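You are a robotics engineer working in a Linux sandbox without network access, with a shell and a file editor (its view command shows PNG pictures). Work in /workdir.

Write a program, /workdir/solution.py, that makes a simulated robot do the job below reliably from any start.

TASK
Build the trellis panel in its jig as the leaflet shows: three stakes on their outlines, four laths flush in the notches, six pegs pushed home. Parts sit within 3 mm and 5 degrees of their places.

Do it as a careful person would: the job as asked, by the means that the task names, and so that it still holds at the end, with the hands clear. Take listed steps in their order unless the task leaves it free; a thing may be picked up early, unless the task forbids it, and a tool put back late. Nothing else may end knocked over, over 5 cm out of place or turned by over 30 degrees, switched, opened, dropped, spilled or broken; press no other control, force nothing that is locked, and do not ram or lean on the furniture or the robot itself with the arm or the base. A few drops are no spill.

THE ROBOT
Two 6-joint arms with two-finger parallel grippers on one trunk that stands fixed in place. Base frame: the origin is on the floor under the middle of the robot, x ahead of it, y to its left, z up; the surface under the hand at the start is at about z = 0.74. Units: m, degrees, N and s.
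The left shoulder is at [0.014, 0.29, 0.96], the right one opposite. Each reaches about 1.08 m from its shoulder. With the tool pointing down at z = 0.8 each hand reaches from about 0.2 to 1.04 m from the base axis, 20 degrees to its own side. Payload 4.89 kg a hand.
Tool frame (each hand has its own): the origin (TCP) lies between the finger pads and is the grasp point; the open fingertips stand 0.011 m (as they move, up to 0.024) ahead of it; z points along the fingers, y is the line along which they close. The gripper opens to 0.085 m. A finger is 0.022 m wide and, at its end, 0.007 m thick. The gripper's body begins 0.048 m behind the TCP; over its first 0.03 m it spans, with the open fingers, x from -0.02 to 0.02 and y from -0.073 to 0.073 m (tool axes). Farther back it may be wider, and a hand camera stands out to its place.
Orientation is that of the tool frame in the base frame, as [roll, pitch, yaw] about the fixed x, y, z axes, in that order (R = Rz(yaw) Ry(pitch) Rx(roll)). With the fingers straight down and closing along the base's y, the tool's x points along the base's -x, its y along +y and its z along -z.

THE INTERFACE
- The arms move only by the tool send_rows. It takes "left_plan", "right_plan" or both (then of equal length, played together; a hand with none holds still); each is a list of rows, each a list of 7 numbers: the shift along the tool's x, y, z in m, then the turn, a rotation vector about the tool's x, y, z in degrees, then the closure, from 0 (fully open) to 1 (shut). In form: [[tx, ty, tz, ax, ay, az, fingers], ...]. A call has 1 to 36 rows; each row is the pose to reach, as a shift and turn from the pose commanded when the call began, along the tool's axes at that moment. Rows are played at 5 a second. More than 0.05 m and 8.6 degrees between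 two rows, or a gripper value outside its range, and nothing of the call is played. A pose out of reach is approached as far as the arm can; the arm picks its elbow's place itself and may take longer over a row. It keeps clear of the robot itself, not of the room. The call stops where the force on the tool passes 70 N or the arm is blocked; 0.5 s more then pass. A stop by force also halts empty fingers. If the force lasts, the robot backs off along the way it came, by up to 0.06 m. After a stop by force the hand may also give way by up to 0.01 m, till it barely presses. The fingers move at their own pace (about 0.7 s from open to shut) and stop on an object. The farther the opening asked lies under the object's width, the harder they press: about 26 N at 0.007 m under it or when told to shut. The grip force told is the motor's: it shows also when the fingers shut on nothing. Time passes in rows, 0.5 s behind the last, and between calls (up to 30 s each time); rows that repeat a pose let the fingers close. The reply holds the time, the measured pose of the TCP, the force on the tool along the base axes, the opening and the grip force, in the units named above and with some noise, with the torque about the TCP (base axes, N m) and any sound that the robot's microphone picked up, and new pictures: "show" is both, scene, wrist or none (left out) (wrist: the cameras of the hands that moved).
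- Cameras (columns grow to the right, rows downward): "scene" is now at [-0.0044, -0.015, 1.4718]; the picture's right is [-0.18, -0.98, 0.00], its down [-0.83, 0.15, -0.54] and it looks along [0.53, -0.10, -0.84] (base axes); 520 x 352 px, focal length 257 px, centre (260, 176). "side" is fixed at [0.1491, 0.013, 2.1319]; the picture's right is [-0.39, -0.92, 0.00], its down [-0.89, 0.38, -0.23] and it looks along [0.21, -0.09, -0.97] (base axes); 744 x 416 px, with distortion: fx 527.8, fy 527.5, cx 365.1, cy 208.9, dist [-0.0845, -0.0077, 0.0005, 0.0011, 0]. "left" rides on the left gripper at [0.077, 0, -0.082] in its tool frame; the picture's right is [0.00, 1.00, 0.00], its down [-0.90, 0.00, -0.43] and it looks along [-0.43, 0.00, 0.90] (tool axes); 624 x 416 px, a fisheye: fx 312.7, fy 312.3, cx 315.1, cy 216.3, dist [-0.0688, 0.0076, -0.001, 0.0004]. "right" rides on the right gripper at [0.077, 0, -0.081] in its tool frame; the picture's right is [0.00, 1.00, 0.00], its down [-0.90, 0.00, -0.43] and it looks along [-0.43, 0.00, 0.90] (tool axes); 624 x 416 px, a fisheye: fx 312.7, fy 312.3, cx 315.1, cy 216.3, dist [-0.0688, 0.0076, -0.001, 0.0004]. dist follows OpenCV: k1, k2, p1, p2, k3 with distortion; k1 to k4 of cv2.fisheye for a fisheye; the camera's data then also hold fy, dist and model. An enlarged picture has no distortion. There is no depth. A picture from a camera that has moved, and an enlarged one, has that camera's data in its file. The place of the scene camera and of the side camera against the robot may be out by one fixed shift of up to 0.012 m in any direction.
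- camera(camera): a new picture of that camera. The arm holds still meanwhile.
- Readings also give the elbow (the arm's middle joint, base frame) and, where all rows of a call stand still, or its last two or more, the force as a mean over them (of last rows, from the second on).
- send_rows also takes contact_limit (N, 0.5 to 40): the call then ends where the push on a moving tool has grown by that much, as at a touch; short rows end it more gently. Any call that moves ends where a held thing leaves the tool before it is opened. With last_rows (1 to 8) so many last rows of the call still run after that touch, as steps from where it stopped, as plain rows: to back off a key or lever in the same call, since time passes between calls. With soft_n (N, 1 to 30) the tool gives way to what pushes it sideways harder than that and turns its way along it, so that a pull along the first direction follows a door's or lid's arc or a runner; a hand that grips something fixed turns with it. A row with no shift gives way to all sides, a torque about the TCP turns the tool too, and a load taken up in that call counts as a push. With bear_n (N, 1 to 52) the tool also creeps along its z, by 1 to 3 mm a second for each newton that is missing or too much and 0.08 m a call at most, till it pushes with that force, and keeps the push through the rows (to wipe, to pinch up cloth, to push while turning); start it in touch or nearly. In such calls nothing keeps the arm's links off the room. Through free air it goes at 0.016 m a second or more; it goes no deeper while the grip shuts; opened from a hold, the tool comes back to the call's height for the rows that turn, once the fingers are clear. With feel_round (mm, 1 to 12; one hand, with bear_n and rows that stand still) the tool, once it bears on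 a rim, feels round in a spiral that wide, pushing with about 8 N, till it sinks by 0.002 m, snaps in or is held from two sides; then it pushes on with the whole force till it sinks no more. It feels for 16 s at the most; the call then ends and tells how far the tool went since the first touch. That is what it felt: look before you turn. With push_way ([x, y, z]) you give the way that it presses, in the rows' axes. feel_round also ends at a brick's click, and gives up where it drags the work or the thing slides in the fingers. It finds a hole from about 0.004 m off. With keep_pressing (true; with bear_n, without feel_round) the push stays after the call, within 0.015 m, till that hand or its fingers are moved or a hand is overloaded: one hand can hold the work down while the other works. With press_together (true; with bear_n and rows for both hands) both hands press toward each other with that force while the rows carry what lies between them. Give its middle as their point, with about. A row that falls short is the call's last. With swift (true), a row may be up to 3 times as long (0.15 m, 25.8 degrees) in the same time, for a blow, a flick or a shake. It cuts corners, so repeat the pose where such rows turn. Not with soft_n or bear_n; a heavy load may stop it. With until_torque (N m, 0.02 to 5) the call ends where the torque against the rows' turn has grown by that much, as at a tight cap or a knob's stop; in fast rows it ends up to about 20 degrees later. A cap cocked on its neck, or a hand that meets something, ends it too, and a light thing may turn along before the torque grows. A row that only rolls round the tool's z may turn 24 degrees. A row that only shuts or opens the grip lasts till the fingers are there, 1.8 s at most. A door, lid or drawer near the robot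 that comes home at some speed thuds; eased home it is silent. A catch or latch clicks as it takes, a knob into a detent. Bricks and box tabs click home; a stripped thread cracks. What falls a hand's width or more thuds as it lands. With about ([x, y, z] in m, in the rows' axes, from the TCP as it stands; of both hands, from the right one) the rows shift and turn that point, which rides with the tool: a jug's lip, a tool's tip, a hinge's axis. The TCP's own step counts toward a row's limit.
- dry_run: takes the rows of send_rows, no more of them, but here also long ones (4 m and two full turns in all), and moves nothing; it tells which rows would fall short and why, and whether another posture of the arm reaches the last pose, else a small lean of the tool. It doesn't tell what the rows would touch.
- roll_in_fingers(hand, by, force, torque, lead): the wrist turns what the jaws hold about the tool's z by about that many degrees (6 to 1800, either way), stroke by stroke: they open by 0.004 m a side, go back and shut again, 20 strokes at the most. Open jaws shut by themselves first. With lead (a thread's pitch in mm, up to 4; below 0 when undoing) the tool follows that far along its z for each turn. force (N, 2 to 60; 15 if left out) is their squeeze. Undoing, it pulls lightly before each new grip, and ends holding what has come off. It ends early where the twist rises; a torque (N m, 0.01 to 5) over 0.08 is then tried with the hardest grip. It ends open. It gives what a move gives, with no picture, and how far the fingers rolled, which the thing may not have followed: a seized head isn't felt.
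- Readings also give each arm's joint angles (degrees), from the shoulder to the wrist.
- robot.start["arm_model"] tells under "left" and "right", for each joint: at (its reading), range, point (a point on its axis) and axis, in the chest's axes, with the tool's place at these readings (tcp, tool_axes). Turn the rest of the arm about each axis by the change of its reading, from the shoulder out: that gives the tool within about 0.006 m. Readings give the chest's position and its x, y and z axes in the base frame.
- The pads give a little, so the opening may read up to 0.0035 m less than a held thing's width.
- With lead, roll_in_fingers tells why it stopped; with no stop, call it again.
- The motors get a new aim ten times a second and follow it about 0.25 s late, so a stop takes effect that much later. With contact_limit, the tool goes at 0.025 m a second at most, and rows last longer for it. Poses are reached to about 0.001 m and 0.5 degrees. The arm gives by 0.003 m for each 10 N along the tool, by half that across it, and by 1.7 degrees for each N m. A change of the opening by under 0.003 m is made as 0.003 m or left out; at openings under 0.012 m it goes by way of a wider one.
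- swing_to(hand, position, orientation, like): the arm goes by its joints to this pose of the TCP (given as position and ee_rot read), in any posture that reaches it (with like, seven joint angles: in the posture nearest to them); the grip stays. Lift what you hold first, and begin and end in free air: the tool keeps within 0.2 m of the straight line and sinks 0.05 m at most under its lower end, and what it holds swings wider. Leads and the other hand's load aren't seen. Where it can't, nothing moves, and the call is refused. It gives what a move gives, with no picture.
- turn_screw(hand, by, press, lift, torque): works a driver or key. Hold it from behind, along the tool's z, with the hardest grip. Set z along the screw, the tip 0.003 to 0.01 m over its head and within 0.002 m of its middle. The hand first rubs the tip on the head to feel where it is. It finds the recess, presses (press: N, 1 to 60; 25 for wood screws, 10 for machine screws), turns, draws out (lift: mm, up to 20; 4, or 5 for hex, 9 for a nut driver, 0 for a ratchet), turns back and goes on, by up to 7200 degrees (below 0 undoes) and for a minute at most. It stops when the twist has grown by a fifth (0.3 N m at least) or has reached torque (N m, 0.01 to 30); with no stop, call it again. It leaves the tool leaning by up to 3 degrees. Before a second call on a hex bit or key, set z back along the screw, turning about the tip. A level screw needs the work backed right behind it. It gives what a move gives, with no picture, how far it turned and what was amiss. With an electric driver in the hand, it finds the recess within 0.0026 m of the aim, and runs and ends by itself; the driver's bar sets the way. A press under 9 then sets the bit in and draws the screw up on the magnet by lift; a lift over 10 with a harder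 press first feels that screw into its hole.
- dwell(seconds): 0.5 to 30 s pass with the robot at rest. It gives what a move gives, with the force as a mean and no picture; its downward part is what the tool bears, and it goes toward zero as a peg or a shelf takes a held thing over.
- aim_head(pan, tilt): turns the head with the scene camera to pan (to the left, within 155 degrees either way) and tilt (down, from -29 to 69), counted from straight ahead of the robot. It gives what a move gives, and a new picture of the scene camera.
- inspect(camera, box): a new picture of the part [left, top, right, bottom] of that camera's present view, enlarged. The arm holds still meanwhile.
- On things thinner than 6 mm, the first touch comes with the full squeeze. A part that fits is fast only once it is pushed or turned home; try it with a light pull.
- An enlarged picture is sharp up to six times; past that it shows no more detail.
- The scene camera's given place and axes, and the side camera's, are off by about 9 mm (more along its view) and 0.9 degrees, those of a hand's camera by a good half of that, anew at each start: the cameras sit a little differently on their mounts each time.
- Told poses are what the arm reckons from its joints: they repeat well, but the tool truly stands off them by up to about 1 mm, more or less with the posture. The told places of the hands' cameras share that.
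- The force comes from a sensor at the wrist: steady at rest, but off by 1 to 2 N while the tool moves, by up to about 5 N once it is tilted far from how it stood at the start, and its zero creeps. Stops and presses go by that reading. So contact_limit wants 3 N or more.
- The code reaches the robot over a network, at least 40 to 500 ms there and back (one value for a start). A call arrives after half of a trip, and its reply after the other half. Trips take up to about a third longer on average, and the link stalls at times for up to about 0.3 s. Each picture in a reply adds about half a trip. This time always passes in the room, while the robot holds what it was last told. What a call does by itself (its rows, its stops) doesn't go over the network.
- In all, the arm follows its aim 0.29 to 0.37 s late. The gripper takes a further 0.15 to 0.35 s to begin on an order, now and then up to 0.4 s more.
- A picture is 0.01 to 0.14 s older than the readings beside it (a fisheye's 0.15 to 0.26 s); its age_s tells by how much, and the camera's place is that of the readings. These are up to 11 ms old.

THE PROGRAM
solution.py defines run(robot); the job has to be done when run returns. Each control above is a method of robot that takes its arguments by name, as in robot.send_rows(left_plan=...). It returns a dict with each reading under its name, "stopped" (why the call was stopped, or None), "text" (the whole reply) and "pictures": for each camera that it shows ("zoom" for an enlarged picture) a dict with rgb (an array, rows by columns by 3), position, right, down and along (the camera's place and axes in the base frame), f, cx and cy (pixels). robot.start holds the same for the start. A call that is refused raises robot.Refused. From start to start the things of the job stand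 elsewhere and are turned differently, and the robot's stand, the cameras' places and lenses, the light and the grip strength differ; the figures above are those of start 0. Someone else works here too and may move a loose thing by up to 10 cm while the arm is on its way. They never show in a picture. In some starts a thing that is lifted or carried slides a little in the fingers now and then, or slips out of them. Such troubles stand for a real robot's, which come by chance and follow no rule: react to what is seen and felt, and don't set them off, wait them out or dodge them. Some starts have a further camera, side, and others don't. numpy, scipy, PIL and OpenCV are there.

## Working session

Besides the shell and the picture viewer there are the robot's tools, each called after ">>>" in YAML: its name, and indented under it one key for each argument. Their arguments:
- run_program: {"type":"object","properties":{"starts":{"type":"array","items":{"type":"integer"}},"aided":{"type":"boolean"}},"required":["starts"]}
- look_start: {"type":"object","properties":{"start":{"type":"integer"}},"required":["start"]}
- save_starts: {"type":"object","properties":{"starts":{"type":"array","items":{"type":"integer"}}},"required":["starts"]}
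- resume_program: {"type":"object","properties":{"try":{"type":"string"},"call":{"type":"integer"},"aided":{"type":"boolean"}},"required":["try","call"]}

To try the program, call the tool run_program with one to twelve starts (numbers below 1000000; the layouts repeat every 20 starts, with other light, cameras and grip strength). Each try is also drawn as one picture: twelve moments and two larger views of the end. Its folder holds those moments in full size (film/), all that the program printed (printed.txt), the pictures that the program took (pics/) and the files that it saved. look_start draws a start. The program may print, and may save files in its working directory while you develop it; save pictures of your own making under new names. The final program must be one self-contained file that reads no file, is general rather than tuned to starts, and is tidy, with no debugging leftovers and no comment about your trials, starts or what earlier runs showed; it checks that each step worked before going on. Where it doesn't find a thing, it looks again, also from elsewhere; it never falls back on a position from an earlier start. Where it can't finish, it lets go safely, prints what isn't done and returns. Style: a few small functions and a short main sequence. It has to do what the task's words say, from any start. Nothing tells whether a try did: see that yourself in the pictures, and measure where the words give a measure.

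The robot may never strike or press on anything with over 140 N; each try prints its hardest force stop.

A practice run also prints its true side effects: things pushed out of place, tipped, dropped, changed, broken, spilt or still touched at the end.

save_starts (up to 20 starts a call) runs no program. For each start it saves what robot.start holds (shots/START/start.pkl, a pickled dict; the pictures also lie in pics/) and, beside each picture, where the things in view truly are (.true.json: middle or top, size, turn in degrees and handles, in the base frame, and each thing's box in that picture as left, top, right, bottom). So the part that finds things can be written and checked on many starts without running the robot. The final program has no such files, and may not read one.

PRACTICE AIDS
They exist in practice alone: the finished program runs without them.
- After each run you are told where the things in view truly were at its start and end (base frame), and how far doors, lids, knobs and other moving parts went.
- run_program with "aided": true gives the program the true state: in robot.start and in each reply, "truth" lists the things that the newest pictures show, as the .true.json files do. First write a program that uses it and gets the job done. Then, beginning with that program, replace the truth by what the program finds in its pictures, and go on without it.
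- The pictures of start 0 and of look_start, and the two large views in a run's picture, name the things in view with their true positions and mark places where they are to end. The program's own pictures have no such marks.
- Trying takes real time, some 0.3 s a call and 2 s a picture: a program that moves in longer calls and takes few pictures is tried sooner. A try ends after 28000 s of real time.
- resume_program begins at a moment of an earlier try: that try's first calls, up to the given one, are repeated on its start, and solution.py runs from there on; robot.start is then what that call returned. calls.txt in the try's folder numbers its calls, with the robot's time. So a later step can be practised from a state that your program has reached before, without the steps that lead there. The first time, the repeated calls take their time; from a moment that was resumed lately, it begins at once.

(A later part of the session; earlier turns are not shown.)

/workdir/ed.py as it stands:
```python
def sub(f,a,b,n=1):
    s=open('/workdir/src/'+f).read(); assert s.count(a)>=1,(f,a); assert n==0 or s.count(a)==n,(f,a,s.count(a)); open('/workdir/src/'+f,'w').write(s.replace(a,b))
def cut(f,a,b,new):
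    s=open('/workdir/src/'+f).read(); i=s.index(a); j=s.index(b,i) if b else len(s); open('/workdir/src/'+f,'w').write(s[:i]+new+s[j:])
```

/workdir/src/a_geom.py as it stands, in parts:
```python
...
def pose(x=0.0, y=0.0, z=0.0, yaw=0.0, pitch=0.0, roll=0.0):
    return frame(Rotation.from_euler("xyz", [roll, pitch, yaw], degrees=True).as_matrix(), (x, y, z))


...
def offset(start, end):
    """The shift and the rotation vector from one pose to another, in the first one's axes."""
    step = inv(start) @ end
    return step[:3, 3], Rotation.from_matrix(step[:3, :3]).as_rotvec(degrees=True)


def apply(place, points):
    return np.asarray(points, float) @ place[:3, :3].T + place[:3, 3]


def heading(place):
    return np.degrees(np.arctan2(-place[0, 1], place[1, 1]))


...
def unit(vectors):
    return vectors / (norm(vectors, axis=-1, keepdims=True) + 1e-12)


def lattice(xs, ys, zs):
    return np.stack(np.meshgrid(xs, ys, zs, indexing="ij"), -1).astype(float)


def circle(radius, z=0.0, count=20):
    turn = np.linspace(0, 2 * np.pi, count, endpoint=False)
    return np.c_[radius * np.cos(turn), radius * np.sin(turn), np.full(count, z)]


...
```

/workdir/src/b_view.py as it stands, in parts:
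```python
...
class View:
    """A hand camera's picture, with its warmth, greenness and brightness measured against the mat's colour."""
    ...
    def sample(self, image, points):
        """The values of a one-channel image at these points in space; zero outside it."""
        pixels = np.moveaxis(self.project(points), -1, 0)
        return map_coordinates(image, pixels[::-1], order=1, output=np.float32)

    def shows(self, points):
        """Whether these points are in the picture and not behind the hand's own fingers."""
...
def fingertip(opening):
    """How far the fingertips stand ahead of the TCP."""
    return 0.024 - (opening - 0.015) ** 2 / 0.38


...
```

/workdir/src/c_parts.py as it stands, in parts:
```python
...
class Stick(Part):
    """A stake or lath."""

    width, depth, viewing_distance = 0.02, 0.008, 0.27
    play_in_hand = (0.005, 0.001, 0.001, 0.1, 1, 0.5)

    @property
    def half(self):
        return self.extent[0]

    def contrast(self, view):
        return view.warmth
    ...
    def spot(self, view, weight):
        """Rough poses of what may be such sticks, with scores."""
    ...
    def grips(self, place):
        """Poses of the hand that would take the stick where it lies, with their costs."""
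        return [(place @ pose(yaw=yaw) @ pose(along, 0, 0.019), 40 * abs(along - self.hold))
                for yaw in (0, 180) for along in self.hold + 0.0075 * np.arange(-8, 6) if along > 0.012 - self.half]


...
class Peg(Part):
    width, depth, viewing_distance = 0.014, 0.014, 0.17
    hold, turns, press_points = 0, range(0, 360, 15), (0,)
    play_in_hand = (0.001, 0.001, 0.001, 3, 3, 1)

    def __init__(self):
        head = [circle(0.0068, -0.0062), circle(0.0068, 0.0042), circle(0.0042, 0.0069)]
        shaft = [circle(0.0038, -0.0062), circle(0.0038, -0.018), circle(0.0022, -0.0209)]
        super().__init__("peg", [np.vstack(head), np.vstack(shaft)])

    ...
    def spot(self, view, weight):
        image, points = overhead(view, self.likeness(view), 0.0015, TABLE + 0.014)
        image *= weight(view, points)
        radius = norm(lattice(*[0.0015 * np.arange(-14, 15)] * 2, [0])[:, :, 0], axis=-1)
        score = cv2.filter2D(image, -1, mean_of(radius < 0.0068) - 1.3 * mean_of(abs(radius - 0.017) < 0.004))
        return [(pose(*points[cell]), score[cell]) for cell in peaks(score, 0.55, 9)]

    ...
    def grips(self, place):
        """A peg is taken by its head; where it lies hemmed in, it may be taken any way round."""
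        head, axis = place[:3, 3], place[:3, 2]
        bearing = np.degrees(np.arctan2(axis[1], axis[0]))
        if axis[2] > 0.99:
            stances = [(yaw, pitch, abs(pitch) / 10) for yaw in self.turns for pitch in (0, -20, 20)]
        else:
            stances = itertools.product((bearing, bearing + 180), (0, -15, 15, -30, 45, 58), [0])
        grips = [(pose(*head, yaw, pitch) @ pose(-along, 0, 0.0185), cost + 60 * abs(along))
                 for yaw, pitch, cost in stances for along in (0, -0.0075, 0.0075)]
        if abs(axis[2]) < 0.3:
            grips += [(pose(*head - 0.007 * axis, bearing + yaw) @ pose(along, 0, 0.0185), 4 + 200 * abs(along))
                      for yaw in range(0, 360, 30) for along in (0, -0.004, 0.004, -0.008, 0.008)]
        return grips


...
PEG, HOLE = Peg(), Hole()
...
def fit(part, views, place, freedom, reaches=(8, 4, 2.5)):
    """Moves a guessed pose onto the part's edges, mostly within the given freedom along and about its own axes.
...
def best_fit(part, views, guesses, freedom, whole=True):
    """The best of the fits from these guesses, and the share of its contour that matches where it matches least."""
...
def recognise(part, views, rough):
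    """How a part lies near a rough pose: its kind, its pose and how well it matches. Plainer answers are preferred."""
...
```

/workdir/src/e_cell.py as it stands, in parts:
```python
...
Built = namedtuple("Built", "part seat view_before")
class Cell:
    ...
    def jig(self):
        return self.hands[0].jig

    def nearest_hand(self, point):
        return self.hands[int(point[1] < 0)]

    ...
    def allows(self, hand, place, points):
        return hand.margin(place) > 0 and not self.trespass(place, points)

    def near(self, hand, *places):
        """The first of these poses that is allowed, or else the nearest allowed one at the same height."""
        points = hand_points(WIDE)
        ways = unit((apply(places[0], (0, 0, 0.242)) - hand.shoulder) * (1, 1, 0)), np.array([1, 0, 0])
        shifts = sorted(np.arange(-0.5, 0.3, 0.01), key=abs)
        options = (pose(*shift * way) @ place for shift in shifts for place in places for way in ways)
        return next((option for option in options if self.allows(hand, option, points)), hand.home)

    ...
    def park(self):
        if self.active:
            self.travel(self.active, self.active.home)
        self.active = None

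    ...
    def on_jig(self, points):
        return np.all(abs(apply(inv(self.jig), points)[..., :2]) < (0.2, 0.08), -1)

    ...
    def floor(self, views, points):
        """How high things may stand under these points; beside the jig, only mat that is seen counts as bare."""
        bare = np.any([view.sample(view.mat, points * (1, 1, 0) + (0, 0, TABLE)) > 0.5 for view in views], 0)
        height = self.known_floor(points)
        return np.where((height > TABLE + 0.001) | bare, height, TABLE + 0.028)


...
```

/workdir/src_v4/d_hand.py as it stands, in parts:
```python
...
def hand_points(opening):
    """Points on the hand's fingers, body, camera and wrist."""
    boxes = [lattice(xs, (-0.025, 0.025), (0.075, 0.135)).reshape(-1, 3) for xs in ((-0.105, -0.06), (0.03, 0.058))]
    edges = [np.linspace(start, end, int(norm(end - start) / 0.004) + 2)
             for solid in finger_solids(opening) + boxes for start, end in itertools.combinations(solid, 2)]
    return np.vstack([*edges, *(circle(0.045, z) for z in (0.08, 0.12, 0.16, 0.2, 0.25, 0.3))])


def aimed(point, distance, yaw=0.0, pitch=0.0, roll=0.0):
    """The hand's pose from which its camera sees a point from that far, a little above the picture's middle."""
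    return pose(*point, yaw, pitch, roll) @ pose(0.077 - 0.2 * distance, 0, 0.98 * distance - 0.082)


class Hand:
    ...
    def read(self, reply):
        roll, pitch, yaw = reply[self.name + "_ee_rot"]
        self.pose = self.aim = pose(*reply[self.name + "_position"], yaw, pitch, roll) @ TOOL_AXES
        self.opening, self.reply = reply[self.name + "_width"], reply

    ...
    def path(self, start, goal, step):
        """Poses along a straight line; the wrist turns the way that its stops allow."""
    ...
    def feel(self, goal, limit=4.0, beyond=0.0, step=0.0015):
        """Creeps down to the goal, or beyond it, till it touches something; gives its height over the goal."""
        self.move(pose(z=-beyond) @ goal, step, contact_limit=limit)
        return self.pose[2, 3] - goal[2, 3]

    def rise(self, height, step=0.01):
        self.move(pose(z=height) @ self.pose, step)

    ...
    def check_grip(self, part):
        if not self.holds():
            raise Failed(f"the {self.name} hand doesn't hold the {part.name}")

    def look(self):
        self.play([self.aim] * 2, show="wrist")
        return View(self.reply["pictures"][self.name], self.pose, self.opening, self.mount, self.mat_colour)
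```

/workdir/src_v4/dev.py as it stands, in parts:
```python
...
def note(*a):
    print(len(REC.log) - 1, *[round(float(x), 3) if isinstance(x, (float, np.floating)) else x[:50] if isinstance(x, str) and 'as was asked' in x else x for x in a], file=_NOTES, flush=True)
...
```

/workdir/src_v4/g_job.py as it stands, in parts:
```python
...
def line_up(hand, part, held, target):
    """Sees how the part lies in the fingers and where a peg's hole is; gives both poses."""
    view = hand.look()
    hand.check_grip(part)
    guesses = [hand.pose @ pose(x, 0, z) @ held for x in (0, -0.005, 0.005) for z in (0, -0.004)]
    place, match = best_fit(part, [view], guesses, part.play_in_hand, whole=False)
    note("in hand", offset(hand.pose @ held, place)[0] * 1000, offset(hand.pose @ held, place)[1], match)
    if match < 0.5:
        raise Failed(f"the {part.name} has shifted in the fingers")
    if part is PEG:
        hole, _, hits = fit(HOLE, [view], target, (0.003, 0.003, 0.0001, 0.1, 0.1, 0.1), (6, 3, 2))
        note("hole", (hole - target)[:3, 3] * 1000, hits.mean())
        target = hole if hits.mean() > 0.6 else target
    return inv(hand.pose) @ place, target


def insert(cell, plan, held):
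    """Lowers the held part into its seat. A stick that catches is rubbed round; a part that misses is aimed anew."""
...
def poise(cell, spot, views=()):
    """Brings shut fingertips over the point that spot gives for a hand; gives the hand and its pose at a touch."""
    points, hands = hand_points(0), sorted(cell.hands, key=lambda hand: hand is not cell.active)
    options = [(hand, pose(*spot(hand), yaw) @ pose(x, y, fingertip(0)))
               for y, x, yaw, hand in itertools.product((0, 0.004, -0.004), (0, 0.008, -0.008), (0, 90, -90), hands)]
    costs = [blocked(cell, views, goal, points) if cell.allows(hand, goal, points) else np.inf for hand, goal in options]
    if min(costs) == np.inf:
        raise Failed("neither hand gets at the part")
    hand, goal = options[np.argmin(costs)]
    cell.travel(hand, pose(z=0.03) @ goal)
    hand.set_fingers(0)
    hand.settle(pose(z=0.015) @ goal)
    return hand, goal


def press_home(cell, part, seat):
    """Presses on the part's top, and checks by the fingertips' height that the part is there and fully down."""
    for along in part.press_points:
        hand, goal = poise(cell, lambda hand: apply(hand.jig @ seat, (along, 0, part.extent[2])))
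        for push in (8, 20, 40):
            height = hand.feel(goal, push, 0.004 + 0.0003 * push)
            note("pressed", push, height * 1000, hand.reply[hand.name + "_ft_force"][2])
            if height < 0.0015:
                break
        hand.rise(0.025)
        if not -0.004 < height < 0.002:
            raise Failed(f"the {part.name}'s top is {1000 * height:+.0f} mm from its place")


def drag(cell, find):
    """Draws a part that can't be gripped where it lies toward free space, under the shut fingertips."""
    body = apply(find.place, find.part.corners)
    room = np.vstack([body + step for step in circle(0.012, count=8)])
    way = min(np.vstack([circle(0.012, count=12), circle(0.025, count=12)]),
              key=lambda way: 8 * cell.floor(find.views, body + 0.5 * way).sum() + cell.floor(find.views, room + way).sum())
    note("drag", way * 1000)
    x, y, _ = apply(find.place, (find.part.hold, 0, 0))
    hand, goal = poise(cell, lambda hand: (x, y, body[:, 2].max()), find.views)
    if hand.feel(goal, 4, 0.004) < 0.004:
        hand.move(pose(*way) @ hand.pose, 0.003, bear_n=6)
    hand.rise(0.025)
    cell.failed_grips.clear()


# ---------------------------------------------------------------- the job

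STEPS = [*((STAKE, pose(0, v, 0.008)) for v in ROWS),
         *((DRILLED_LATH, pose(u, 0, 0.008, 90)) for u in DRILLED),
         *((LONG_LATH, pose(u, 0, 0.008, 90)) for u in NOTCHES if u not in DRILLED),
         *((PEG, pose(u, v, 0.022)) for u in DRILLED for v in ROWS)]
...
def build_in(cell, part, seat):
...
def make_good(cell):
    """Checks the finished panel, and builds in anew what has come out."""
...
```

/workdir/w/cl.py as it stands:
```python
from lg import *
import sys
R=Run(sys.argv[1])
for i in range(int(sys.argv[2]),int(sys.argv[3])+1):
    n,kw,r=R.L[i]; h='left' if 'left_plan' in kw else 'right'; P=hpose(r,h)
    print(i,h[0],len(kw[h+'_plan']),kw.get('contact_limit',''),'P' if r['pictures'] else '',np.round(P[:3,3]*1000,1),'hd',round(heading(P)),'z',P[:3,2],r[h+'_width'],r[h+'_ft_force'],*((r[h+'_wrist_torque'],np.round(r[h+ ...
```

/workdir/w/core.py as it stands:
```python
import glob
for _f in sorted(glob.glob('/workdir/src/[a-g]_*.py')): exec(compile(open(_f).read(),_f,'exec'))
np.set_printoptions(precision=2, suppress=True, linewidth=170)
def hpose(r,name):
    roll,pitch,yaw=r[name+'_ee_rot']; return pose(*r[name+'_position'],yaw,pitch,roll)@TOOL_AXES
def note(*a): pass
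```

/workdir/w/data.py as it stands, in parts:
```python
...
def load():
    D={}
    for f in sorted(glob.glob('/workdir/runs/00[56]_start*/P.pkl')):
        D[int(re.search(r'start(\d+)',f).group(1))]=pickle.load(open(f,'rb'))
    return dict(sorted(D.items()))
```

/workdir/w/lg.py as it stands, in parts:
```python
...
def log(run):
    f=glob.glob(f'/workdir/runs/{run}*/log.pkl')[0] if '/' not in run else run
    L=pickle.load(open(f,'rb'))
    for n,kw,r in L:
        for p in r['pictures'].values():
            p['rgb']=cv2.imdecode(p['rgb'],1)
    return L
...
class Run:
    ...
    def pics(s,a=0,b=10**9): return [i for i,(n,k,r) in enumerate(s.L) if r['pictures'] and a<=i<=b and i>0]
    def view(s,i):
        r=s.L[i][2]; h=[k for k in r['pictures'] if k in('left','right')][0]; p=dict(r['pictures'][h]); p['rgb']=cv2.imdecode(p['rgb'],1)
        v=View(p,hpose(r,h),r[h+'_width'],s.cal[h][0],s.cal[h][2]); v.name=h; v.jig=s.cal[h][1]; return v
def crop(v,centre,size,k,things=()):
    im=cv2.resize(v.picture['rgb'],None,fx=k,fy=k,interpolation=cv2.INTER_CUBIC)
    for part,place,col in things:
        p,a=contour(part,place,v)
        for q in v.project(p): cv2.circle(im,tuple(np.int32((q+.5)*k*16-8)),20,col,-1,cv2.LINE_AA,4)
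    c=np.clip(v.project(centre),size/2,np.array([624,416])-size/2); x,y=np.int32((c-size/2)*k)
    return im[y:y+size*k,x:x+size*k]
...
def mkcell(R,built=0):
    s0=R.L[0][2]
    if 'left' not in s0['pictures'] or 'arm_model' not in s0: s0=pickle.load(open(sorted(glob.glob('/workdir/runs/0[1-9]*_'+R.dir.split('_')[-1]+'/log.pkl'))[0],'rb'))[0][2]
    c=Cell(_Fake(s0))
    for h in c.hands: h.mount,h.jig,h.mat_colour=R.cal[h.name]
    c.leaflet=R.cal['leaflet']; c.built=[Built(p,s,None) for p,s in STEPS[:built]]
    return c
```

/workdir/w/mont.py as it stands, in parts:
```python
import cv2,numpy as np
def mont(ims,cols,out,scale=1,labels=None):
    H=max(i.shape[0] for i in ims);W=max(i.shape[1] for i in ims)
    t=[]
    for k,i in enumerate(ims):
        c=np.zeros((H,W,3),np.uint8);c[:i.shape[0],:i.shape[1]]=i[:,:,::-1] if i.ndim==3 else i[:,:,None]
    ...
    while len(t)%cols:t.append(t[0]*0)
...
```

```bash
cd /workdir/w; cat > t20.py <<'E'
from lg import *
R=Run('031_start49'); ims=[]; print(R.cal['left'][1][:3,3])
for i in (838,999,1022):
    K=R.pics(0,i)[-4:]; print(K)
    for k in K: ims.append(crop(R.view(k),(.562,-.058,.759),100 if k==K[0] else 150,6 if k==K[0] else 4))
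mont(ims,4,'a.png',0.75)
E
python t20.py; python cl.py 031_start49 1003 1016
```

```text
[ 0.6  -0.09  0.75]
[832, 834, 836, 838]
[993, 995, 997, 999]
[1016, 1018, 1020, 1022]
1003 l 2  P [ 440.8    0.1 1003.3] hd 0 z [ 0.18 -0.    0.98] 0.0852 [0.2, 0.8, -0.1] 
1004 l 6   [567.7 -55.4 818.7] hd 0 z [ 0. -0.  1.] 0.0852 [0.4, 0.3, 0.6] 
1005 l 3   [567.7 -55.4 819. ] hd 0 z [-0. -0.  1.] 0.0 [0.5, 0.1, 1.2] 
1006 l 3   [566.8 -56.3 803.6] hd 0 z [-0. -0.  1.] 0.0 [0.7, 1.0, 0.2] 
1007 l 3   [566.8 -56.2 803.7] hd 0 z [-0.    0.01  1.  ] 0.0 [0.7, 0.8, 0.6] 
1008 l 3   [567.4 -56.  804.6] hd 0 z [0.   0.01 1.  ] 0.0 [-0.4, 0.0, 0.2] 
1009 l 3   [567.5 -56.  803.7] hd 0 z [-0. -0.  1.] 0.0 [-0.1, 0.3, 0.5] 
1010 l 13 4  [566.6 -56.1 789.7] hd 0 z [-0. -0.  1.] 0.0 [0.8, 1.0, 0.7] row 12 
1011 l 4   [567.  -67.5 789.8] hd 0 z [-0.   -0.01  1.  ] 0.0 [1.5, 3.0, 4.5] 
1012 l 3   [567.  -68.2 812.3] hd 0 z [-0. -0.  1.] 0.0 [0.6, -0.1, -0.2] 
1013 l 1   [566.9 -68.2 819.4] hd 0 z [-0. -0.  1.] 0.0 [0.2, 0.1, -0.3] 
1014 l 19   [ 418.5  620.6 1079. ] hd 0 z [-0.    0.01  1.  ] 0.0 [0.5, 0.2, 0.0] 
1015 r 15   [ 649.9  -90.5 1036.7] hd 0 z [0.17 0.   0.98] 0.0852 [0.2, -1.9, -0.5] 
1016 r 2  P [ 649.9  -91.  1036.9] hd 0 z [0.17 0.   0.99] 0.0852 [-0.4, -1.7, -0.4] 
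```

View /workdir/w/a.png

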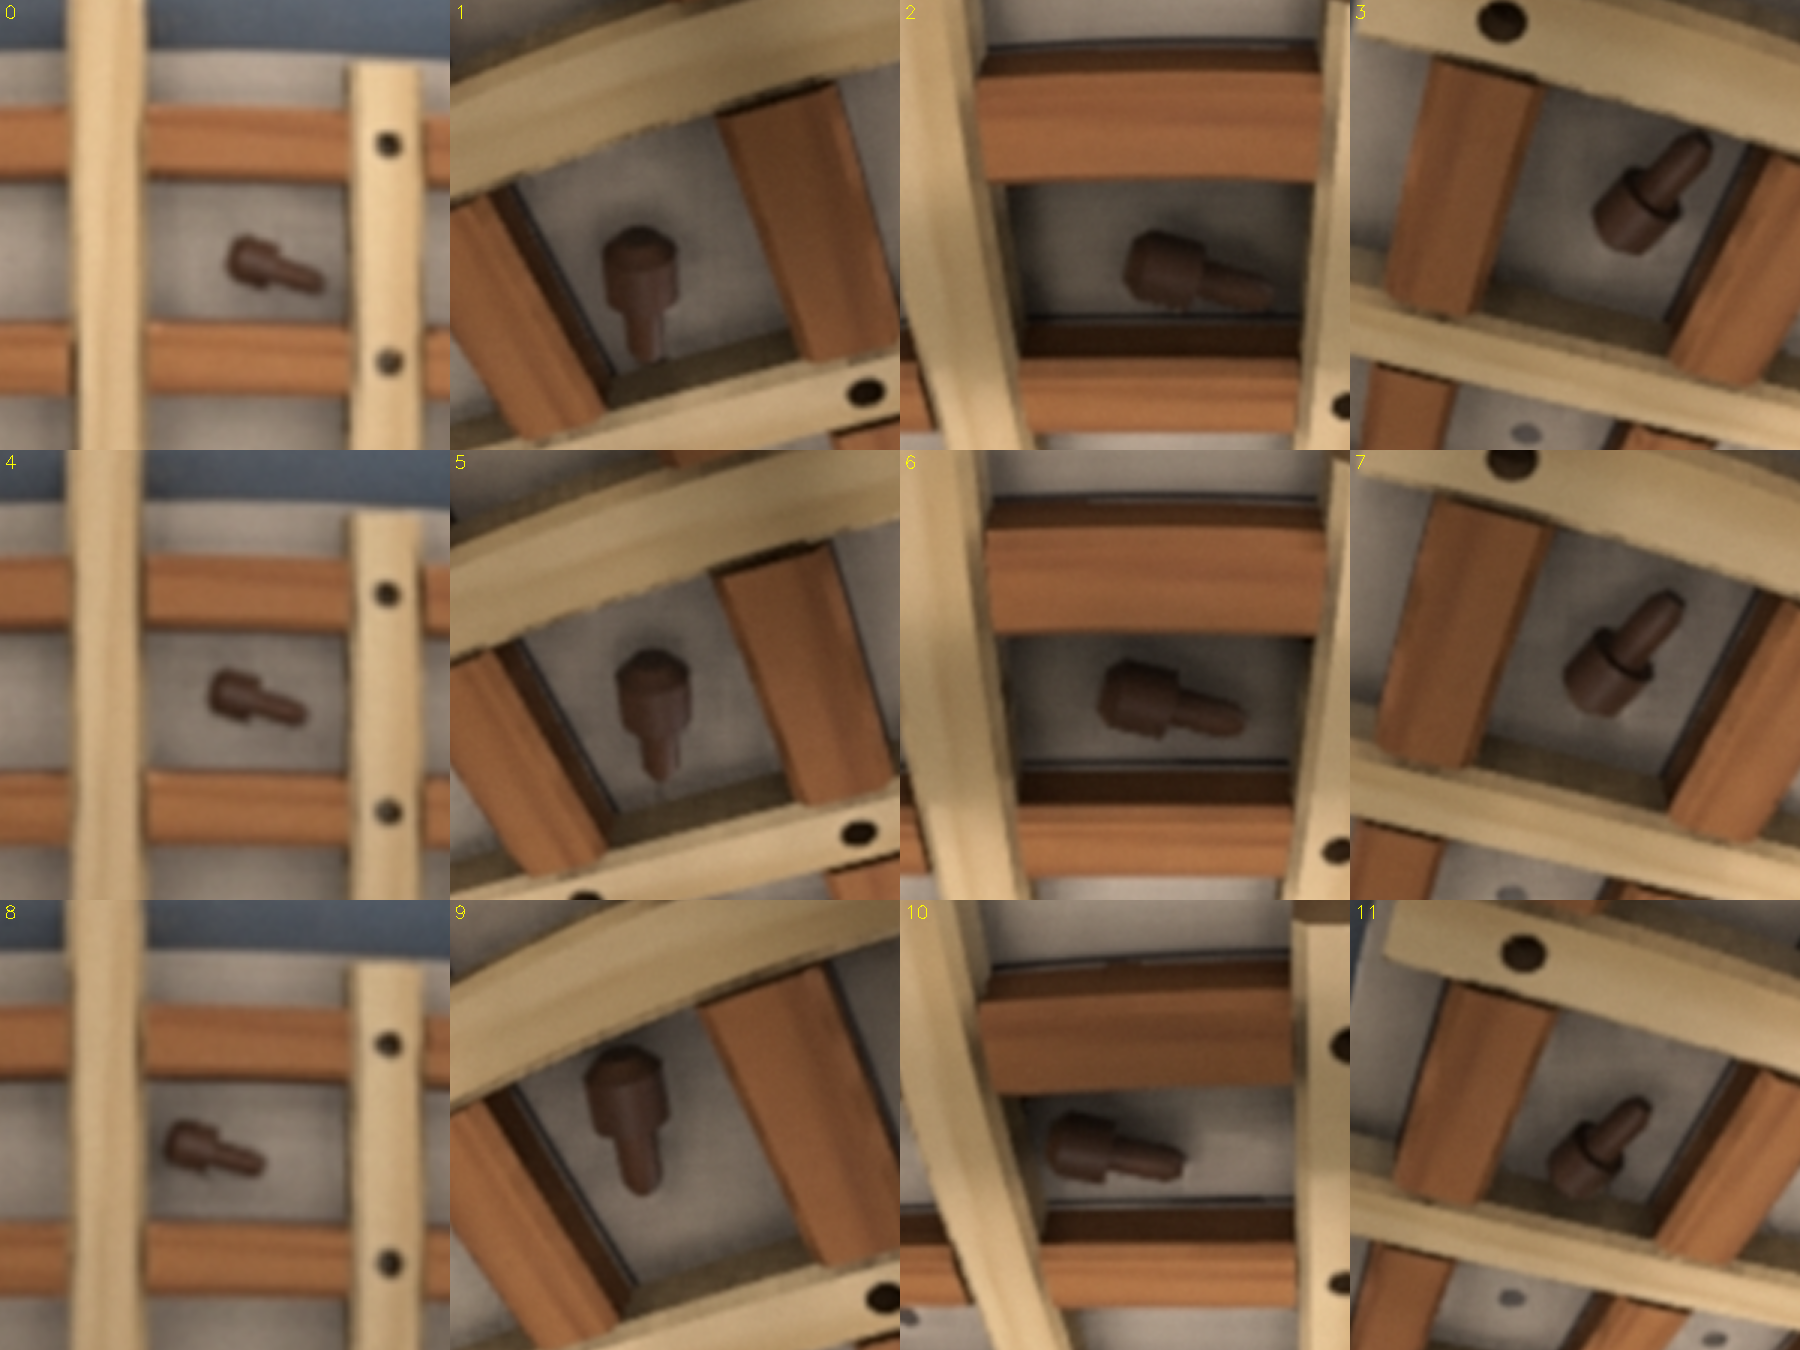

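```bash
cd /workdir/w; cat > t21.py <<'E'
from lg import *
import re
R=Run('031_start49'); c=mkcell(R,11); O=[k for k in R.pics() if norm(R.view(k).hand_pose-R.view(1016).hand_pose)<.01 and 780<k<1030]; print(O)
c.as_built=R.view(O[0])
for k in O[1:]: print(k,[(np.round(s[0][:2,3]*1000),round(float(s[1]),2)) for s in PEG.spot(R.view(k),c.loose) if c.on_jig(s[0][:3,3])])
V=[R.view(k) for k in (1018,1020,1022)]; k,pl,mt=recognise(PEG,V,pose(.567,-.068,.754)); print(pl[:3,3],mt)
for run in ('019_start24','019_start35','019_start26','031_start50','031_start49','011_start18','019_start39','031_start54'):
    R=Run(run); W=[]
    for l in open(R.dir+'/notes.txt'):
        m=re.match(r'(\d+) examined (peg) \[(.*?)\] \[(.*?)\] (\S+) .* (\S+)$',l.strip())
        if not m or float(m[6])<0.75: continue
        p=np.array(m[4].split(),float)/1000+lattice(*[(-.002,0,.002)]*3).reshape(-1,3)
        for k in R.pics(0,int(m[1]))[-4:]:
            v=R.view(k)
            if v.shows(p).all(): W.append([v.sample(im,p).mean() for im in (v.warmth,v.greenness,v.warmth-v.greenness,v.brightness)])
    print(run,*np.percentile(W,[0,50,100],axis=0).T)
R=Run('031_start49')
for k in (1016,1018,1020):
    v=R.view(k); p=np.array([(.56,-.05,.752),(.555,-.06,.752),(.575,-.04,.752),(.58,-.066,.752)]); print([v.sample(im,p) for im in (v.warmth,v.greenness,v.brightness)])
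E
python t21.py
```

```text
[800, 855, 878, 901, 924, 947, 970, 993, 1016]
855 [(array([566., -59.]), 0.91)]
878 [(array([566., -48.]), 0.9)]
901 [(array([563., -55.]), 0.93)]
924 [(array([574., -57.]), 0.88)]
947 [(array([567., -53.]), 0.9)]
970 [(array([567., -66.]), 0.92)]
993 [(array([566., -55.]), 0.91)]
1016 [(array([567., -66.]), 0.92)]
[ 0.57 -0.07  0.76] 0.9230769230769231
019_start24 [1.04 1.2  1.29] [-0.12 -0.09 -0.06] [1.15 1.29 1.38] [-0.32 -0.15  0.04]
019_start35 [1.02 1.16 1.3 ] [-0.13 -0.1  -0.07] [1.14 1.28 1.39] [-0.48 -0.14  0.23]
019_start26 [0.94 1.11 1.24] [-0.13 -0.11 -0.08] [1.05 1.22 1.34] [-0.26 -0.11  0.18]
031_start50 [0.94 1.08 1.27] [-0.12 -0.09 -0.06] [1.04 1.18 1.35] [-0.37 -0.17  0.31]
031_start49 [0.87 1.15 1.32] [-0.14 -0.1  -0.06] [1.   1.25 1.39] [-0.61 -0.25  0.15]
011_start18 [1.08 1.18 1.33] [-0.16 -0.11 -0.07] [1.23 1.3  1.43] [-0.75 -0.42 -0.12]
019_start39 [1.04 1.17 1.26] [-0.1  -0.08 -0.04] [1.12 1.25 1.34] [-0.47 -0.2   0.2 ]
031_start54 [0.86 1.18 1.4 ] [-0.11 -0.09 -0.06] [0.97 1.27 1.49] [-0.56 -0.27  0.16]
[array([0.64, 0.65, 0.63, 0.64], dtype=float32), array([ 0.  , -0.  , -0.  , -0.01], dtype=float32), array([0.49, 0.36, 0.52, 0.33], dtype=float32)]
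[array([0.67, 0.66, 0.7 , 0.65], dtype=float32), array([ 0.02,  0.01, -0.01, -0.01], dtype=float32), array([0.33, 0.2 , 0.41, 0.18], dtype=float32)]
[array([0.69, 1.59, 0.69, 0.92], dtype=float32), array([ 0.02,  0.03,  0.01, -0.05], dtype=float32), array([-0.01,  0.27,  0.45,  0.01], dtype=float32)]
```

```bash
cd /workdir; cat > /tmp/e.py <<'E'
from ed import *
cut('c_parts.py','            grips += [(pose(*head - 0.007','        return grips','''            stances = itertools.product(range(0, 360, 30), (0, -20, 20), (0, -0.004, 0.004, -0.008, 0.008))
            grips += [(pose(*head - 0.007 * axis, yaw, pitch) @ pose(along, 0, 0.0185), 4 + abs(pitch) / 10 + 200 * abs(along))
                      for yaw, pitch, along in stances]
''')
cut('g_job.py','    options = [(hand, pose(*spot(hand), yaw)','    costs = [blocked','''    stances = itertools.product((0, -20, 20), (0, 0.004, -0.004), (0, 0.008, -0.008), (0, 90, -90), hands)
    options = [(hand, pose(*spot(hand), 0, lean) @ pose(yaw=yaw) @ pose(x, y, fingertip(0)))
               for lean, y, x, yaw, hand in stances]
''')
cut('g_job.py','def drag(cell','    hand.rise(0.025)\n    cell.failed','''def drag(cell, find):
    """Draws a part that can't be gripped where it lies, under the shut fingertips, to where there is more room."""
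    part, place, views = find
    body, fingers = apply(place, part.corners), hand_points(part.width + 0.012)
    fingers = apply(min(part.grips(place), key=lambda grip: grip[1])[0], fingers[fingers[:, 2] < 0])
    room = np.vstack([body + step for step in circle(0.012, count=8)])
    spot = np.r_[apply(place, (part.hold, 0, 0))[:2], body[:, 2].max()]
    hand, goal = poise(cell, lambda hand: spot, views)

    def crowding(move):
        halfway = (body + apply(move, body)) / 2
        ground = sum(cell.floor(views, points).mean() for points in (halfway, apply(move, room), apply(move, fingers)))
        return ground + (not cell.allows(hand, move @ goal, hand_points(0)))

    shifts = np.vstack([circle(radius, count=12) for radius in (0.005, 0.012, 0.025)])
    move = min((pose(*spot + shift, yaw) @ pose(*-spot) for yaw in part.twists for shift in shifts), key=crowding)
    note("drag", (apply(move, spot) - spot) * 1000, heading(move))
    if hand.feel(goal, 4, 0.004) < 0.004:
        hand.move(move @ hand.pose, 0.003, bear_n=6)
''')
sub('c_parts.py',"width, depth, viewing_distance = 0.02, 0.008, 0.27","width, depth, viewing_distance, twists = 0.02, 0.008, 0.27, (0,)")
sub('c_parts.py',"width, depth, viewing_distance = 0.014, 0.014, 0.17","width, depth, viewing_distance, twists = 0.014, 0.014, 0.17, (0, -40, 40)")
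E
PYTHONPATH=. python /tmp/e.py; cat x/last.py; cat > x/go.py <<'E'
def exp(cell):
    cell.active = cell.hands[HAND]
    cell.built = [Built(p, s, None) for p, s in STEPS[:BUILT]]
    if BEFORE is not None:
        d = _pk.loads(BEFORE); d['pic']['rgb'] = cv2.imdecode(np.frombuffer(d['pic']['rgb'], np.uint8), 1)
        h = cell.hands[d['hand']]; cell.as_built = View(d['pic'], np.array(d['pose']), d['w'], h.mount, h.mat_colour)
    try:
        for part, seat in STEPS[BUILT:BUILT + COUNT]:
            build_in(cell, part, seat)
        if BUILT + COUNT >= 13: make_good(cell)
    except Failed as t: print('STOP', t)
    cell.park()
E
cat > mkgo.py <<'E'
"""mkgo.py RUN CALL BUILT COUNT [overview call]: go on with the job from a call of a run"""
import sys,os,pickle,numpy as np
sys.path.insert(0,'w')
from lg import *
run,call,built,count=sys.argv[1],*map(int,sys.argv[2:5]); R=Run(run)
hand=[int('right_plan' in k) for n,k,r in R.L[:call+1] if k][-1]; before=None
c=mkcell(R); goal=c.near(c.nearest_hand(c.jig[:3,3]),aimed(c.jig[:3,3],0.38,0,10))
O=[k for k in R.pics(0,call) if norm(hpose(R.L[k][2],c.nearest_hand(c.jig[:3,3]).name)-goal)<.02]
k=int(sys.argv[5]) if len(sys.argv)>5 else O[-1]; v=R.view(k); print('overviews',O[-3:],'hand',hand)
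pic={a:(np.asarray(b).tolist() if not isinstance(b,str) else b) for a,b in v.picture.items() if a!='rgb'}; pic['rgb']=cv2.imencode('.jpg',v.picture['rgb'],[1,97])[1].tobytes()
before=pickle.dumps({'pic':pic,'hand':int(v.name=='right'),'pose':v.hand_pose.tolist(),'w':v.opening})
open('x/tmp.py','w').write(f'HAND,BUILT,COUNT,BEFORE={hand},{built},{count},{before!r}\n'+open('x/go.py').read())
os.system(f'python mkres.py {R.dir.split("/")[-1]} {call} x/tmp.py')
E
python mkgo.py 031_start49 829 11 1; grep -n "" runs/031_start49/calls.txt | sed -n '828,834p' | cut -c1-140; python - <<'E'
import pickle
L=pickle.load(open('/workdir/runs/031_start49/log.pkl','rb'))
print([(i,L[i][2]['clock']) for i in range(827,831)])
E
```

```text
def exp(cell):
    cell.built = [Built(p, s, None) for p, s in STEPS[:12]]
    cell.active = cell.hands[1]
    build_in(cell, *STEPS[12])
    make_good(cell)
    cell.park()
overviews [711, 756, 800] hand 1
828:828 1654.5 s send_rows
829:829 1656.2 s send_rows
830:830 1657.9 s send_rows
831:831 1659.9 s send_rows
832:832 1661.0 s send_rows
833:833 1665.0 s send_rows
834:834 1666.2 s send_rows
[(827, 1652.5), (828, 1654.5), (829, 1656.2), (830, 1657.9)]
```

>>> resume_program:
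  try: "031_start49"
  call: 829

```text
start 49: the program ran to its end; ended at 2002 s after 133 calls; force stops 0; side effects: none; picture: runs/032_start49/film.png
truly, at the start (base frame, m): notched stake middle [0.357, 0.014, 0.748], turned -93.0 degrees; notched stake middle [0.409, -0.059, 0.748], turned -88.0 degrees; notched stake middle [0.463, -0.03, 0.748], turned -94.0 degrees; drilled lath middle [0.587, 0.414, 0.748], turned -13.0 degrees; long lath middle [0.603, 0.197, 0.748], turned 18.0 degrees; long lath middle [0.57, 0.268, 0.748], turned 0.0 degrees; drilled lath middle [0.593, 0.354, 0.748], turned -2.0 degrees; wooden peg middle [0.707, -0.416, 0.754], turned -87.0 degrees; wooden peg middle [0.693, -0.248, 0.754], turned -177.0 degrees; wooden peg middle [0.351, -0.238, 0.754], turned 19.0 degrees; wooden peg middle [0.755, -0.474, 0.754], turned 54.0 degrees; wooden peg middle [0.805, -0.329, 0.754], turned -44.0 degrees; wooden peg middle [0.416, -0.385, 0.754], turned -42.0 degrees; peg holder middle [0.565, -0.39, 0.751], turned -90.0 degrees; leaflet middle [0.878, -0.065, 0.873], turned -87.0 degrees; masking tape middle [0.92, 0.36, 0.752], turned -90.0 degrees
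truly, at the end (base frame, m): notched stake middle [0.597, -0.091, 0.76], turned -90.0 degrees; notched stake middle [0.537, -0.09, 0.76], turned -90.0 degrees; notched stake middle [0.657, -0.09, 0.76], turned -90.0 degrees; drilled lath middle [0.597, -0.015, 0.76], turned 0.0 degrees; long lath middle [0.598, -0.165, 0.76], turned 0.0 degrees; long lath middle [0.598, -0.09, 0.76], turned 0.0 degrees; drilled lath middle [0.597, -0.24, 0.76], turned 0.0 degrees; wooden peg middle [0.657, -0.24, 0.767], turned -35.0 degrees; wooden peg middle [0.727, -0.282, 0.747], turned 116.0 degrees; wooden peg middle [0.597, -0.016, 0.767], turned -105.0 degrees; wooden peg middle [0.755, -0.474, 0.754], turned 54.0 degrees; wooden peg middle [0.597, -0.24, 0.767], turned -133.0 degrees; wooden peg middle [0.537, -0.24, 0.767], turned -43.0 degrees; grooved post middle [0.408, 0.785, 0.811], turned 0.0 degrees; grooved post middle [0.482, 0.785, 0.811], turned 90.0 degrees; post holder middle [0.445, 0.825, 0.754], turned -90.0 degrees
```

```bash
cd /workdir; cut -c1-150 runs/032_start49/notes.txt; python mkgo.py 031_start54 1160 12 1; grep -v "pressed\|hover\|grip" runs/031_start54/notes.txt | awk '$1>=1000 && $1<=1181' | cut -c1-140; sed -n '1158,1162p' runs/031_start54/calls.txt; cd w; python cl.py 031_start54 1156 1162
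```

```text
9 examined peg [572.43 -48.66 754.  ] [571.28 -51.18 759.  ] -107.273 [-1.   -0.   -0.02] 0 0.87
13 plans
20 drag [-5. -0.  0.] -40.0
33 examined peg [566.56 -52.08 754.  ] [567.02 -52.24 758.65] -144.474 [-1.    0.    0.02] 0 0.889
37 plans
44 drag [ 0. -5.  0.] -40.0
57 examined peg [568.3  -56.34 754.  ] [568.66 -56.02 758.49] -153.459 [-1.    0.    0.01] 0 0.453
61 plans aside:1.5,left,27,1.00,0.019
64 hover 0.773
70 grip -0.007 0.014 38.4
89 examined peg [430.65   0.33 754.  ] [427.99   0.48 747.41] -94.477 [-1.    0.    0.03] 0 0.975
89 plans direct:2.3,left,-94,0.53,0.026
93 hover 1.0
99 grip -0.063 0.014 38.7
105 in hand [ 3.05  0.43 -0.37] [-0.64  4.15  0.03] 1.0
105 hole [-0.31  0.1  -0.01] 0.8
110 lowered [ 7.85  0.3  11.53]
115 in hand [-0.08 -0.02  0.  ] [ 0.25 -0.09  0.01] 1.0
115 hole [-0.08  0.37 -0.01] 0.85
120 lowered [ 5.12 -0.57  6.46]
130 pressed 8 -0.133 1.6
133 end 2001.5
overviews [1011, 1074, 1130] hand 0
1006 !!DROP peg [28.06 87.3  61.24]
1008 FAILED dropped for the test
1017 examined peg [477.83  96.95 754.  ] [473.45  99.71 746.67] 143.596 [-1.  0.  0.] 0 1.0
1025 examined peg [782.86  59.53 754.  ] [788.26  60.22 746.57] -9.562 [-1.    0.    0.02] 0 0.846
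1044 examined peg [740.12   1.54 754.  ] [721.79  -5.24 760.95] -0.103 [-0. -0.  1.] 0 0.149
1052 examined peg [739.01  15.86 754.  ] [718.22  26.19 763.37] 11.194 [-0.99  0.01 -0.11] 0 0.205
1054 plans aside:0.6,left,-36,1.00,0.026
1080 examined peg [479.6    1.25 754.  ] [477.41  -0.17 746.28] -66.524 [-1.   -0.    0.01] 0 0.962
1080 plans direct:5.3,right,-67,0.53,0.026
1095 in hand [ 2.51 -0.02 -0.53] [-0.68  3.49 -0.01] 1.0
1095 hole [-1.19  0.03 -0.01] 1.0
1097 lowered [ 7.95 -0.18 11.18]
1102 in hand [-0.34  0.27  0.23] [-0.73  0.54 -0.01] 1.0
1102 hole [-1.38 -0.23 -0.01] 0.8
1107 lowered [ 8.24  0.26 11.12]
1112 in hand [-0.14 -0.08  0.07] [ 0.3   0.35 -0.02] 1.0
1112 hole [-1.29 -0.22 -0.01] 0.85
1117 lowered [5.97 0.48 7.44]
1138 examined peg [783.93  59.59 754.  ] [788.38  60.22 746.48] -9.23 [-1.    0.    0.02] 0 0.897
1151 examined peg [557.35   1.85 754.  ] [571.19 -16.01 761.93] 176.52 [-0.55  0.09  0.83] 0 0.247
1163 examined peg [740.7    1.51 754.  ] [721.32  -5.31 760.96] -0.815 [ 0. -0.  1.] 0 0.162
1171 examined peg [740.1   14.84 754.  ] [729.79  24.92 743.89] 52.013 [-0.42 -0.2   0.89] 0 0.123
1178 examined peg [738.6  -58.66 754.  ] [718.52 -50.07 769.59] 9.849 [-0.97 -0.02  0.23] 0 0.19
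1181 plans
1181 drag [-12.5  -21.65   0.  ]
1181 FAILED neither hand gets at the part
1158 2424.2 s send_rows
1159 2425.3 s send_rows
1160 2428.2 s send_rows
1161 2429.3 s send_rows
1162 2432.3 s send_rows
1156 r 2  P [ 760.4 -352.5 1024. ] hd 0 z [0.17 0.   0.98] 0.0852 [0.5, -1.3, -1.5] 
1157 r 11   [ 418.6 -618.6 1081.6] hd 0 z [0.   0.01 1.  ] 0.0852 [0.5, -1.1, -1.6] 
1158 l 19   [741.1   8.7 846.1] hd 70 z [-0.13 -0.36  0.93] 0.0852 [1.1, 1.2, 1.0] 
1159 l 2  P [741.    9.5 846.2] hd 70 z [-0.13 -0.35  0.93] 0.0852 [1.4, 1.2, 1.2] 
1160 l 10   [748.9   1.4 848. ] hd 0 z [-0.37 -0.    0.93] 0.0852 [0.9, 1.4, 0.7] 
1161 l 2  P [748.9   1.4 848.1] hd 0 z [-0.37 -0.    0.93] 0.0852 [0.8, 1.3, 0.6] 
1162 l 11   [743.2  -6.1 849.3] hd -70 z [-0.13  0.35  0.93] 0.0852 [1.1, 1.0, 0.7] 
```

```bash
cd /workdir/w; cat > t22.py <<'E'
from lg import *
import re
ims=[]
for run in ('031_start49','031_start50','031_start54','032_start49'):
    R=Run(run); N=open(R.dir+'/notes.txt').read().split('\n'); first=False
    for l in N:
        m=re.match(r'(\d+) examined (peg) \[(.*?)\] \[(.*?)\] (\S+) \[(.*?)\] \S+ (\S+)$',l.strip())
        if m and float(m[7])>.45: last=m
        if ' grip ' in l: g=int(l.split()[0]); first=True
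        if 'in hand' in l and first and 'last' in dir() and abs(float(last[6].split()[2]))<.3:
            first=False; V=[R.view(k) for k in R.pics(0,int(last[1]))[-3:]]; k,pl,mt=recognise(PEG,V,pose(*np.array(last[3].split(),float)/1000))
            v=R.view(int(l.split()[0])); hv=R.view(R.pics(0,g)[-1]); pl=fit(PEG,[hv,*V],pl,(0.002, 0.002, 0.0005, 0.1, 0.1, 1), (4, 2))[0]
            held=inv(hpose(R.L[g-1][2],v.name))@pl
            if norm(held[:3,3])>.03: continue
            p,m2=best_fit(PEG,[v],[v.hand_pose@held],PEG.play_in_hand,whole=False)
            print(run,l[:55],'| plain',*offset(v.hand_pose@held,p)[0].round(4)*1000,offset(v.hand_pose@held,p)[1],round(m2,2),'ray',unit(apply(inv(p),v.camera[:3,3])),'held',held[:3,3]*1000,unit(v.camera[:3,3]-p[:3,3]))
            ims.append(crop(v,p[:3,3],120,4,[(PEG,p,(255,0,255)),(PEG,v.hand_pose@held,(0,255,0))]))
mont(ims[:8],4,'a.png',0.9)
E
python t22.py
```

```text
031_start49 1148 in hand [ 0.65  0.36 -0.38] [-0.73 -0.27  0.01] 1. | plain 0.6 0.4 -0.4 [-0.73 -0.27  0.01] 1.0 ray [-0.94  0.01  0.35] held [  7.83   0.1  -18.59] [-0.94  0.02  0.35]
031_start50 894 in hand [ 2.62 -0.17 -0.95] [-0.41  0.25 -0.  ] 0.9 | plain 0.7 -0.0 -0.4 [-0.99 -1.85 -0.  ] 0.97 ray [-0.96 -0.04  0.27] held [  7.95   0.35 -18.5 ] [-0.97 -0.04  0.24]
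031_start54 583 in hand [ 5.05  0.42 -1.32] [-0.36  2.51  0.  ] 0.9 | plain 1.1 0.3 -0.1 [-0.22 -1.74 -0.02] 0.94 ray [-0.94 -0.02  0.34] held [  7.07  -0.24 -18.51] [-0.95 -0.01  0.32]
031_start54 703 in hand [ 4.72  0.25 -1.6 ] [-0.19  4.66 -0.01] 0.9 | plain 0.7 0.1 -0.0 [ 0.32  0.53 -0.  ] 0.92 ray [-0.93 -0.01  0.36] held [  7.79  -0.1  -19.24] [-0.93 -0.01  0.38]
031_start54 1095 in hand [ 2.51 -0.02 -0.53] [-0.68  3.49 -0.01] 1. | plain 0.4 0.1 0.3 [-1.    1.36 -0.01] 1.0 ray [-0.94 -0.02  0.34] held [  8.19   0.2  -18.28] [-0.93 -0.02  0.36]
032_start49 105 in hand [ 3.05  0.43 -0.37] [-0.64  4.15  0.03] 1.0 | plain 0.9 0.6 0.4 [-1.19  1.2   0.02] 0.97 ray [-0.93  0.01  0.36] held [  7.18  -0.11 -18.87] [-0.92  0.03  0.38]
```

View /workdir/w/a.png

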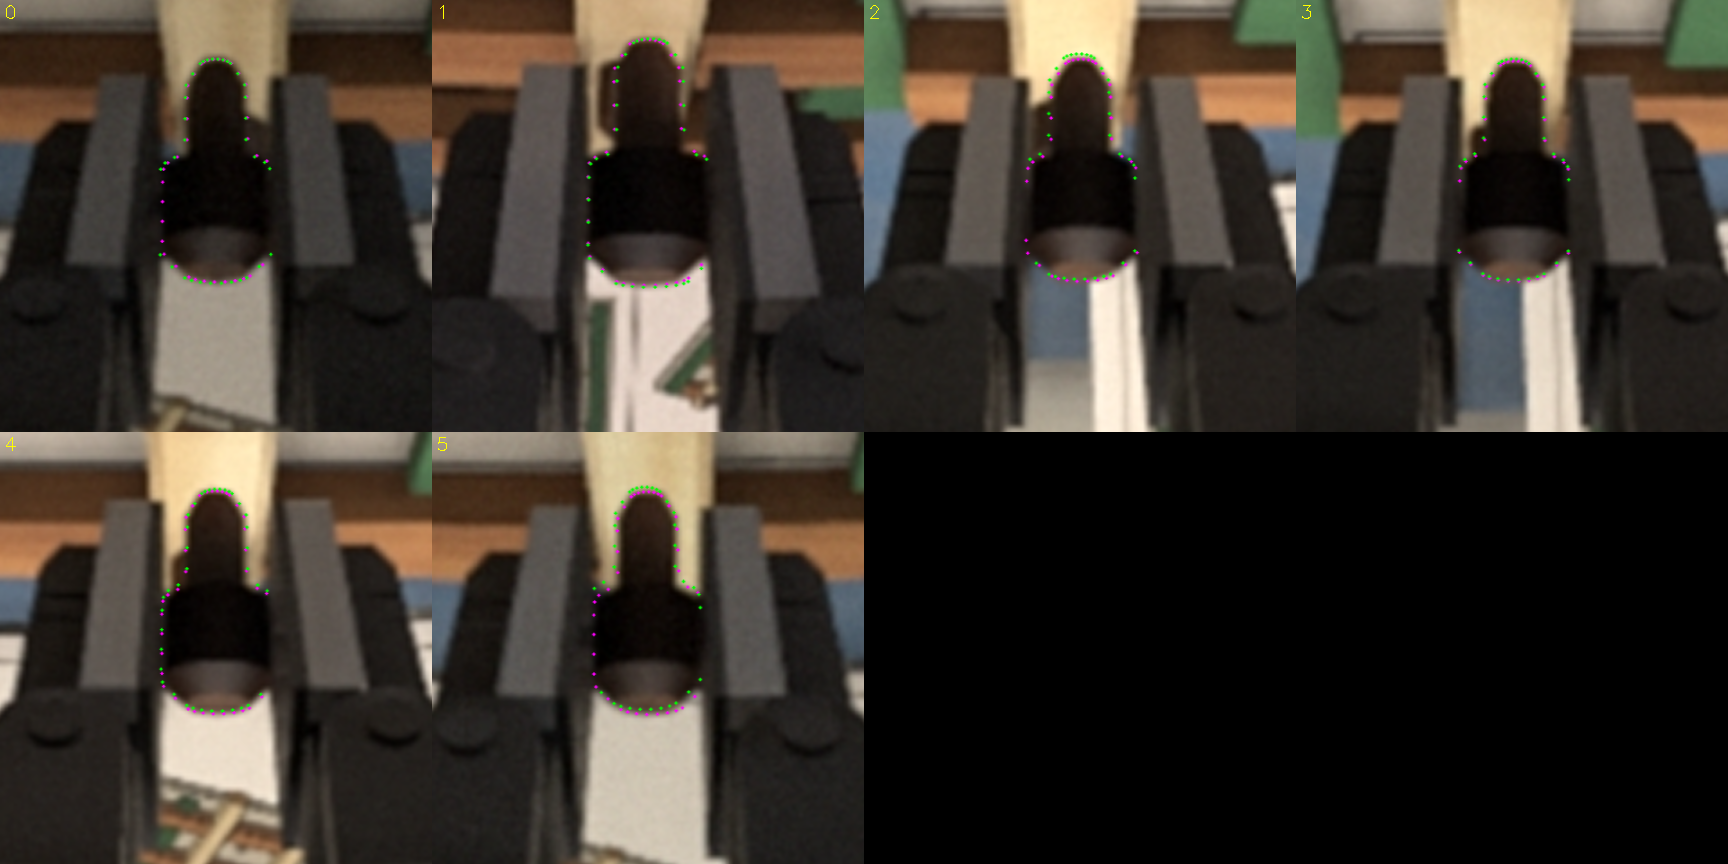

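```bash
cd /workdir; cat > /tmp/e.py <<'E'
from ed import *
cut('g_job.py','    """Sees how the part lies','    note("in hand"','''    """Sees how the part lies in the fingers and where a peg's hole is; gives both poses.

    One picture tells little about distance, so the least movement that explains it is taken.
    """
    view, play = hand.look(), part.play_in_hand
    hand.check_grip(part)
    fits = [best_fit(part, [view], [hand.pose @ pose(x, 0, z) @ held], play, whole=False)
            for x in (0, -0.005, 0.005) for z in (0, -0.004)]
    place, match = max(fits, key=lambda found: found[1] - 0.05 * norm(offset(hand.pose @ held, found[0])[0] / play[:3]))
''')
E
PYTHONPATH=. python /tmp/e.py; python mkgo.py 031_start54 1132 12 1 1130;  sed -n '1131,1133p' runs/031_start54/calls.txt; cd w; python cl.py 031_start54 1131 1132;  python - <<'E'
import pickle
L=pickle.load(open('/workdir/runs/031_start54/log.pkl','rb'))
print([(i,L[i][2]['clock']) for i in range(1131,1134)])
E
```

```text
overviews [1011, 1074, 1130] hand 0
1131 2354.1 s send_rows
1132 2355.2 s send_rows
1133 2360.1 s send_rows
1131 l 5   [ 518.6    9.7 1025.8] hd 0 z [ 0.17 -0.    0.99] 0.0852 [1.5, 1.0, 0.8] 
1132 l 2  P [ 518.6    9.9 1026. ] hd 0 z [ 0.17 -0.    0.99] 0.0852 [1.6, 0.9, 0.9] 
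[(1131, 2354.1), (1132, 2355.2), (1133, 2360.1)]
```

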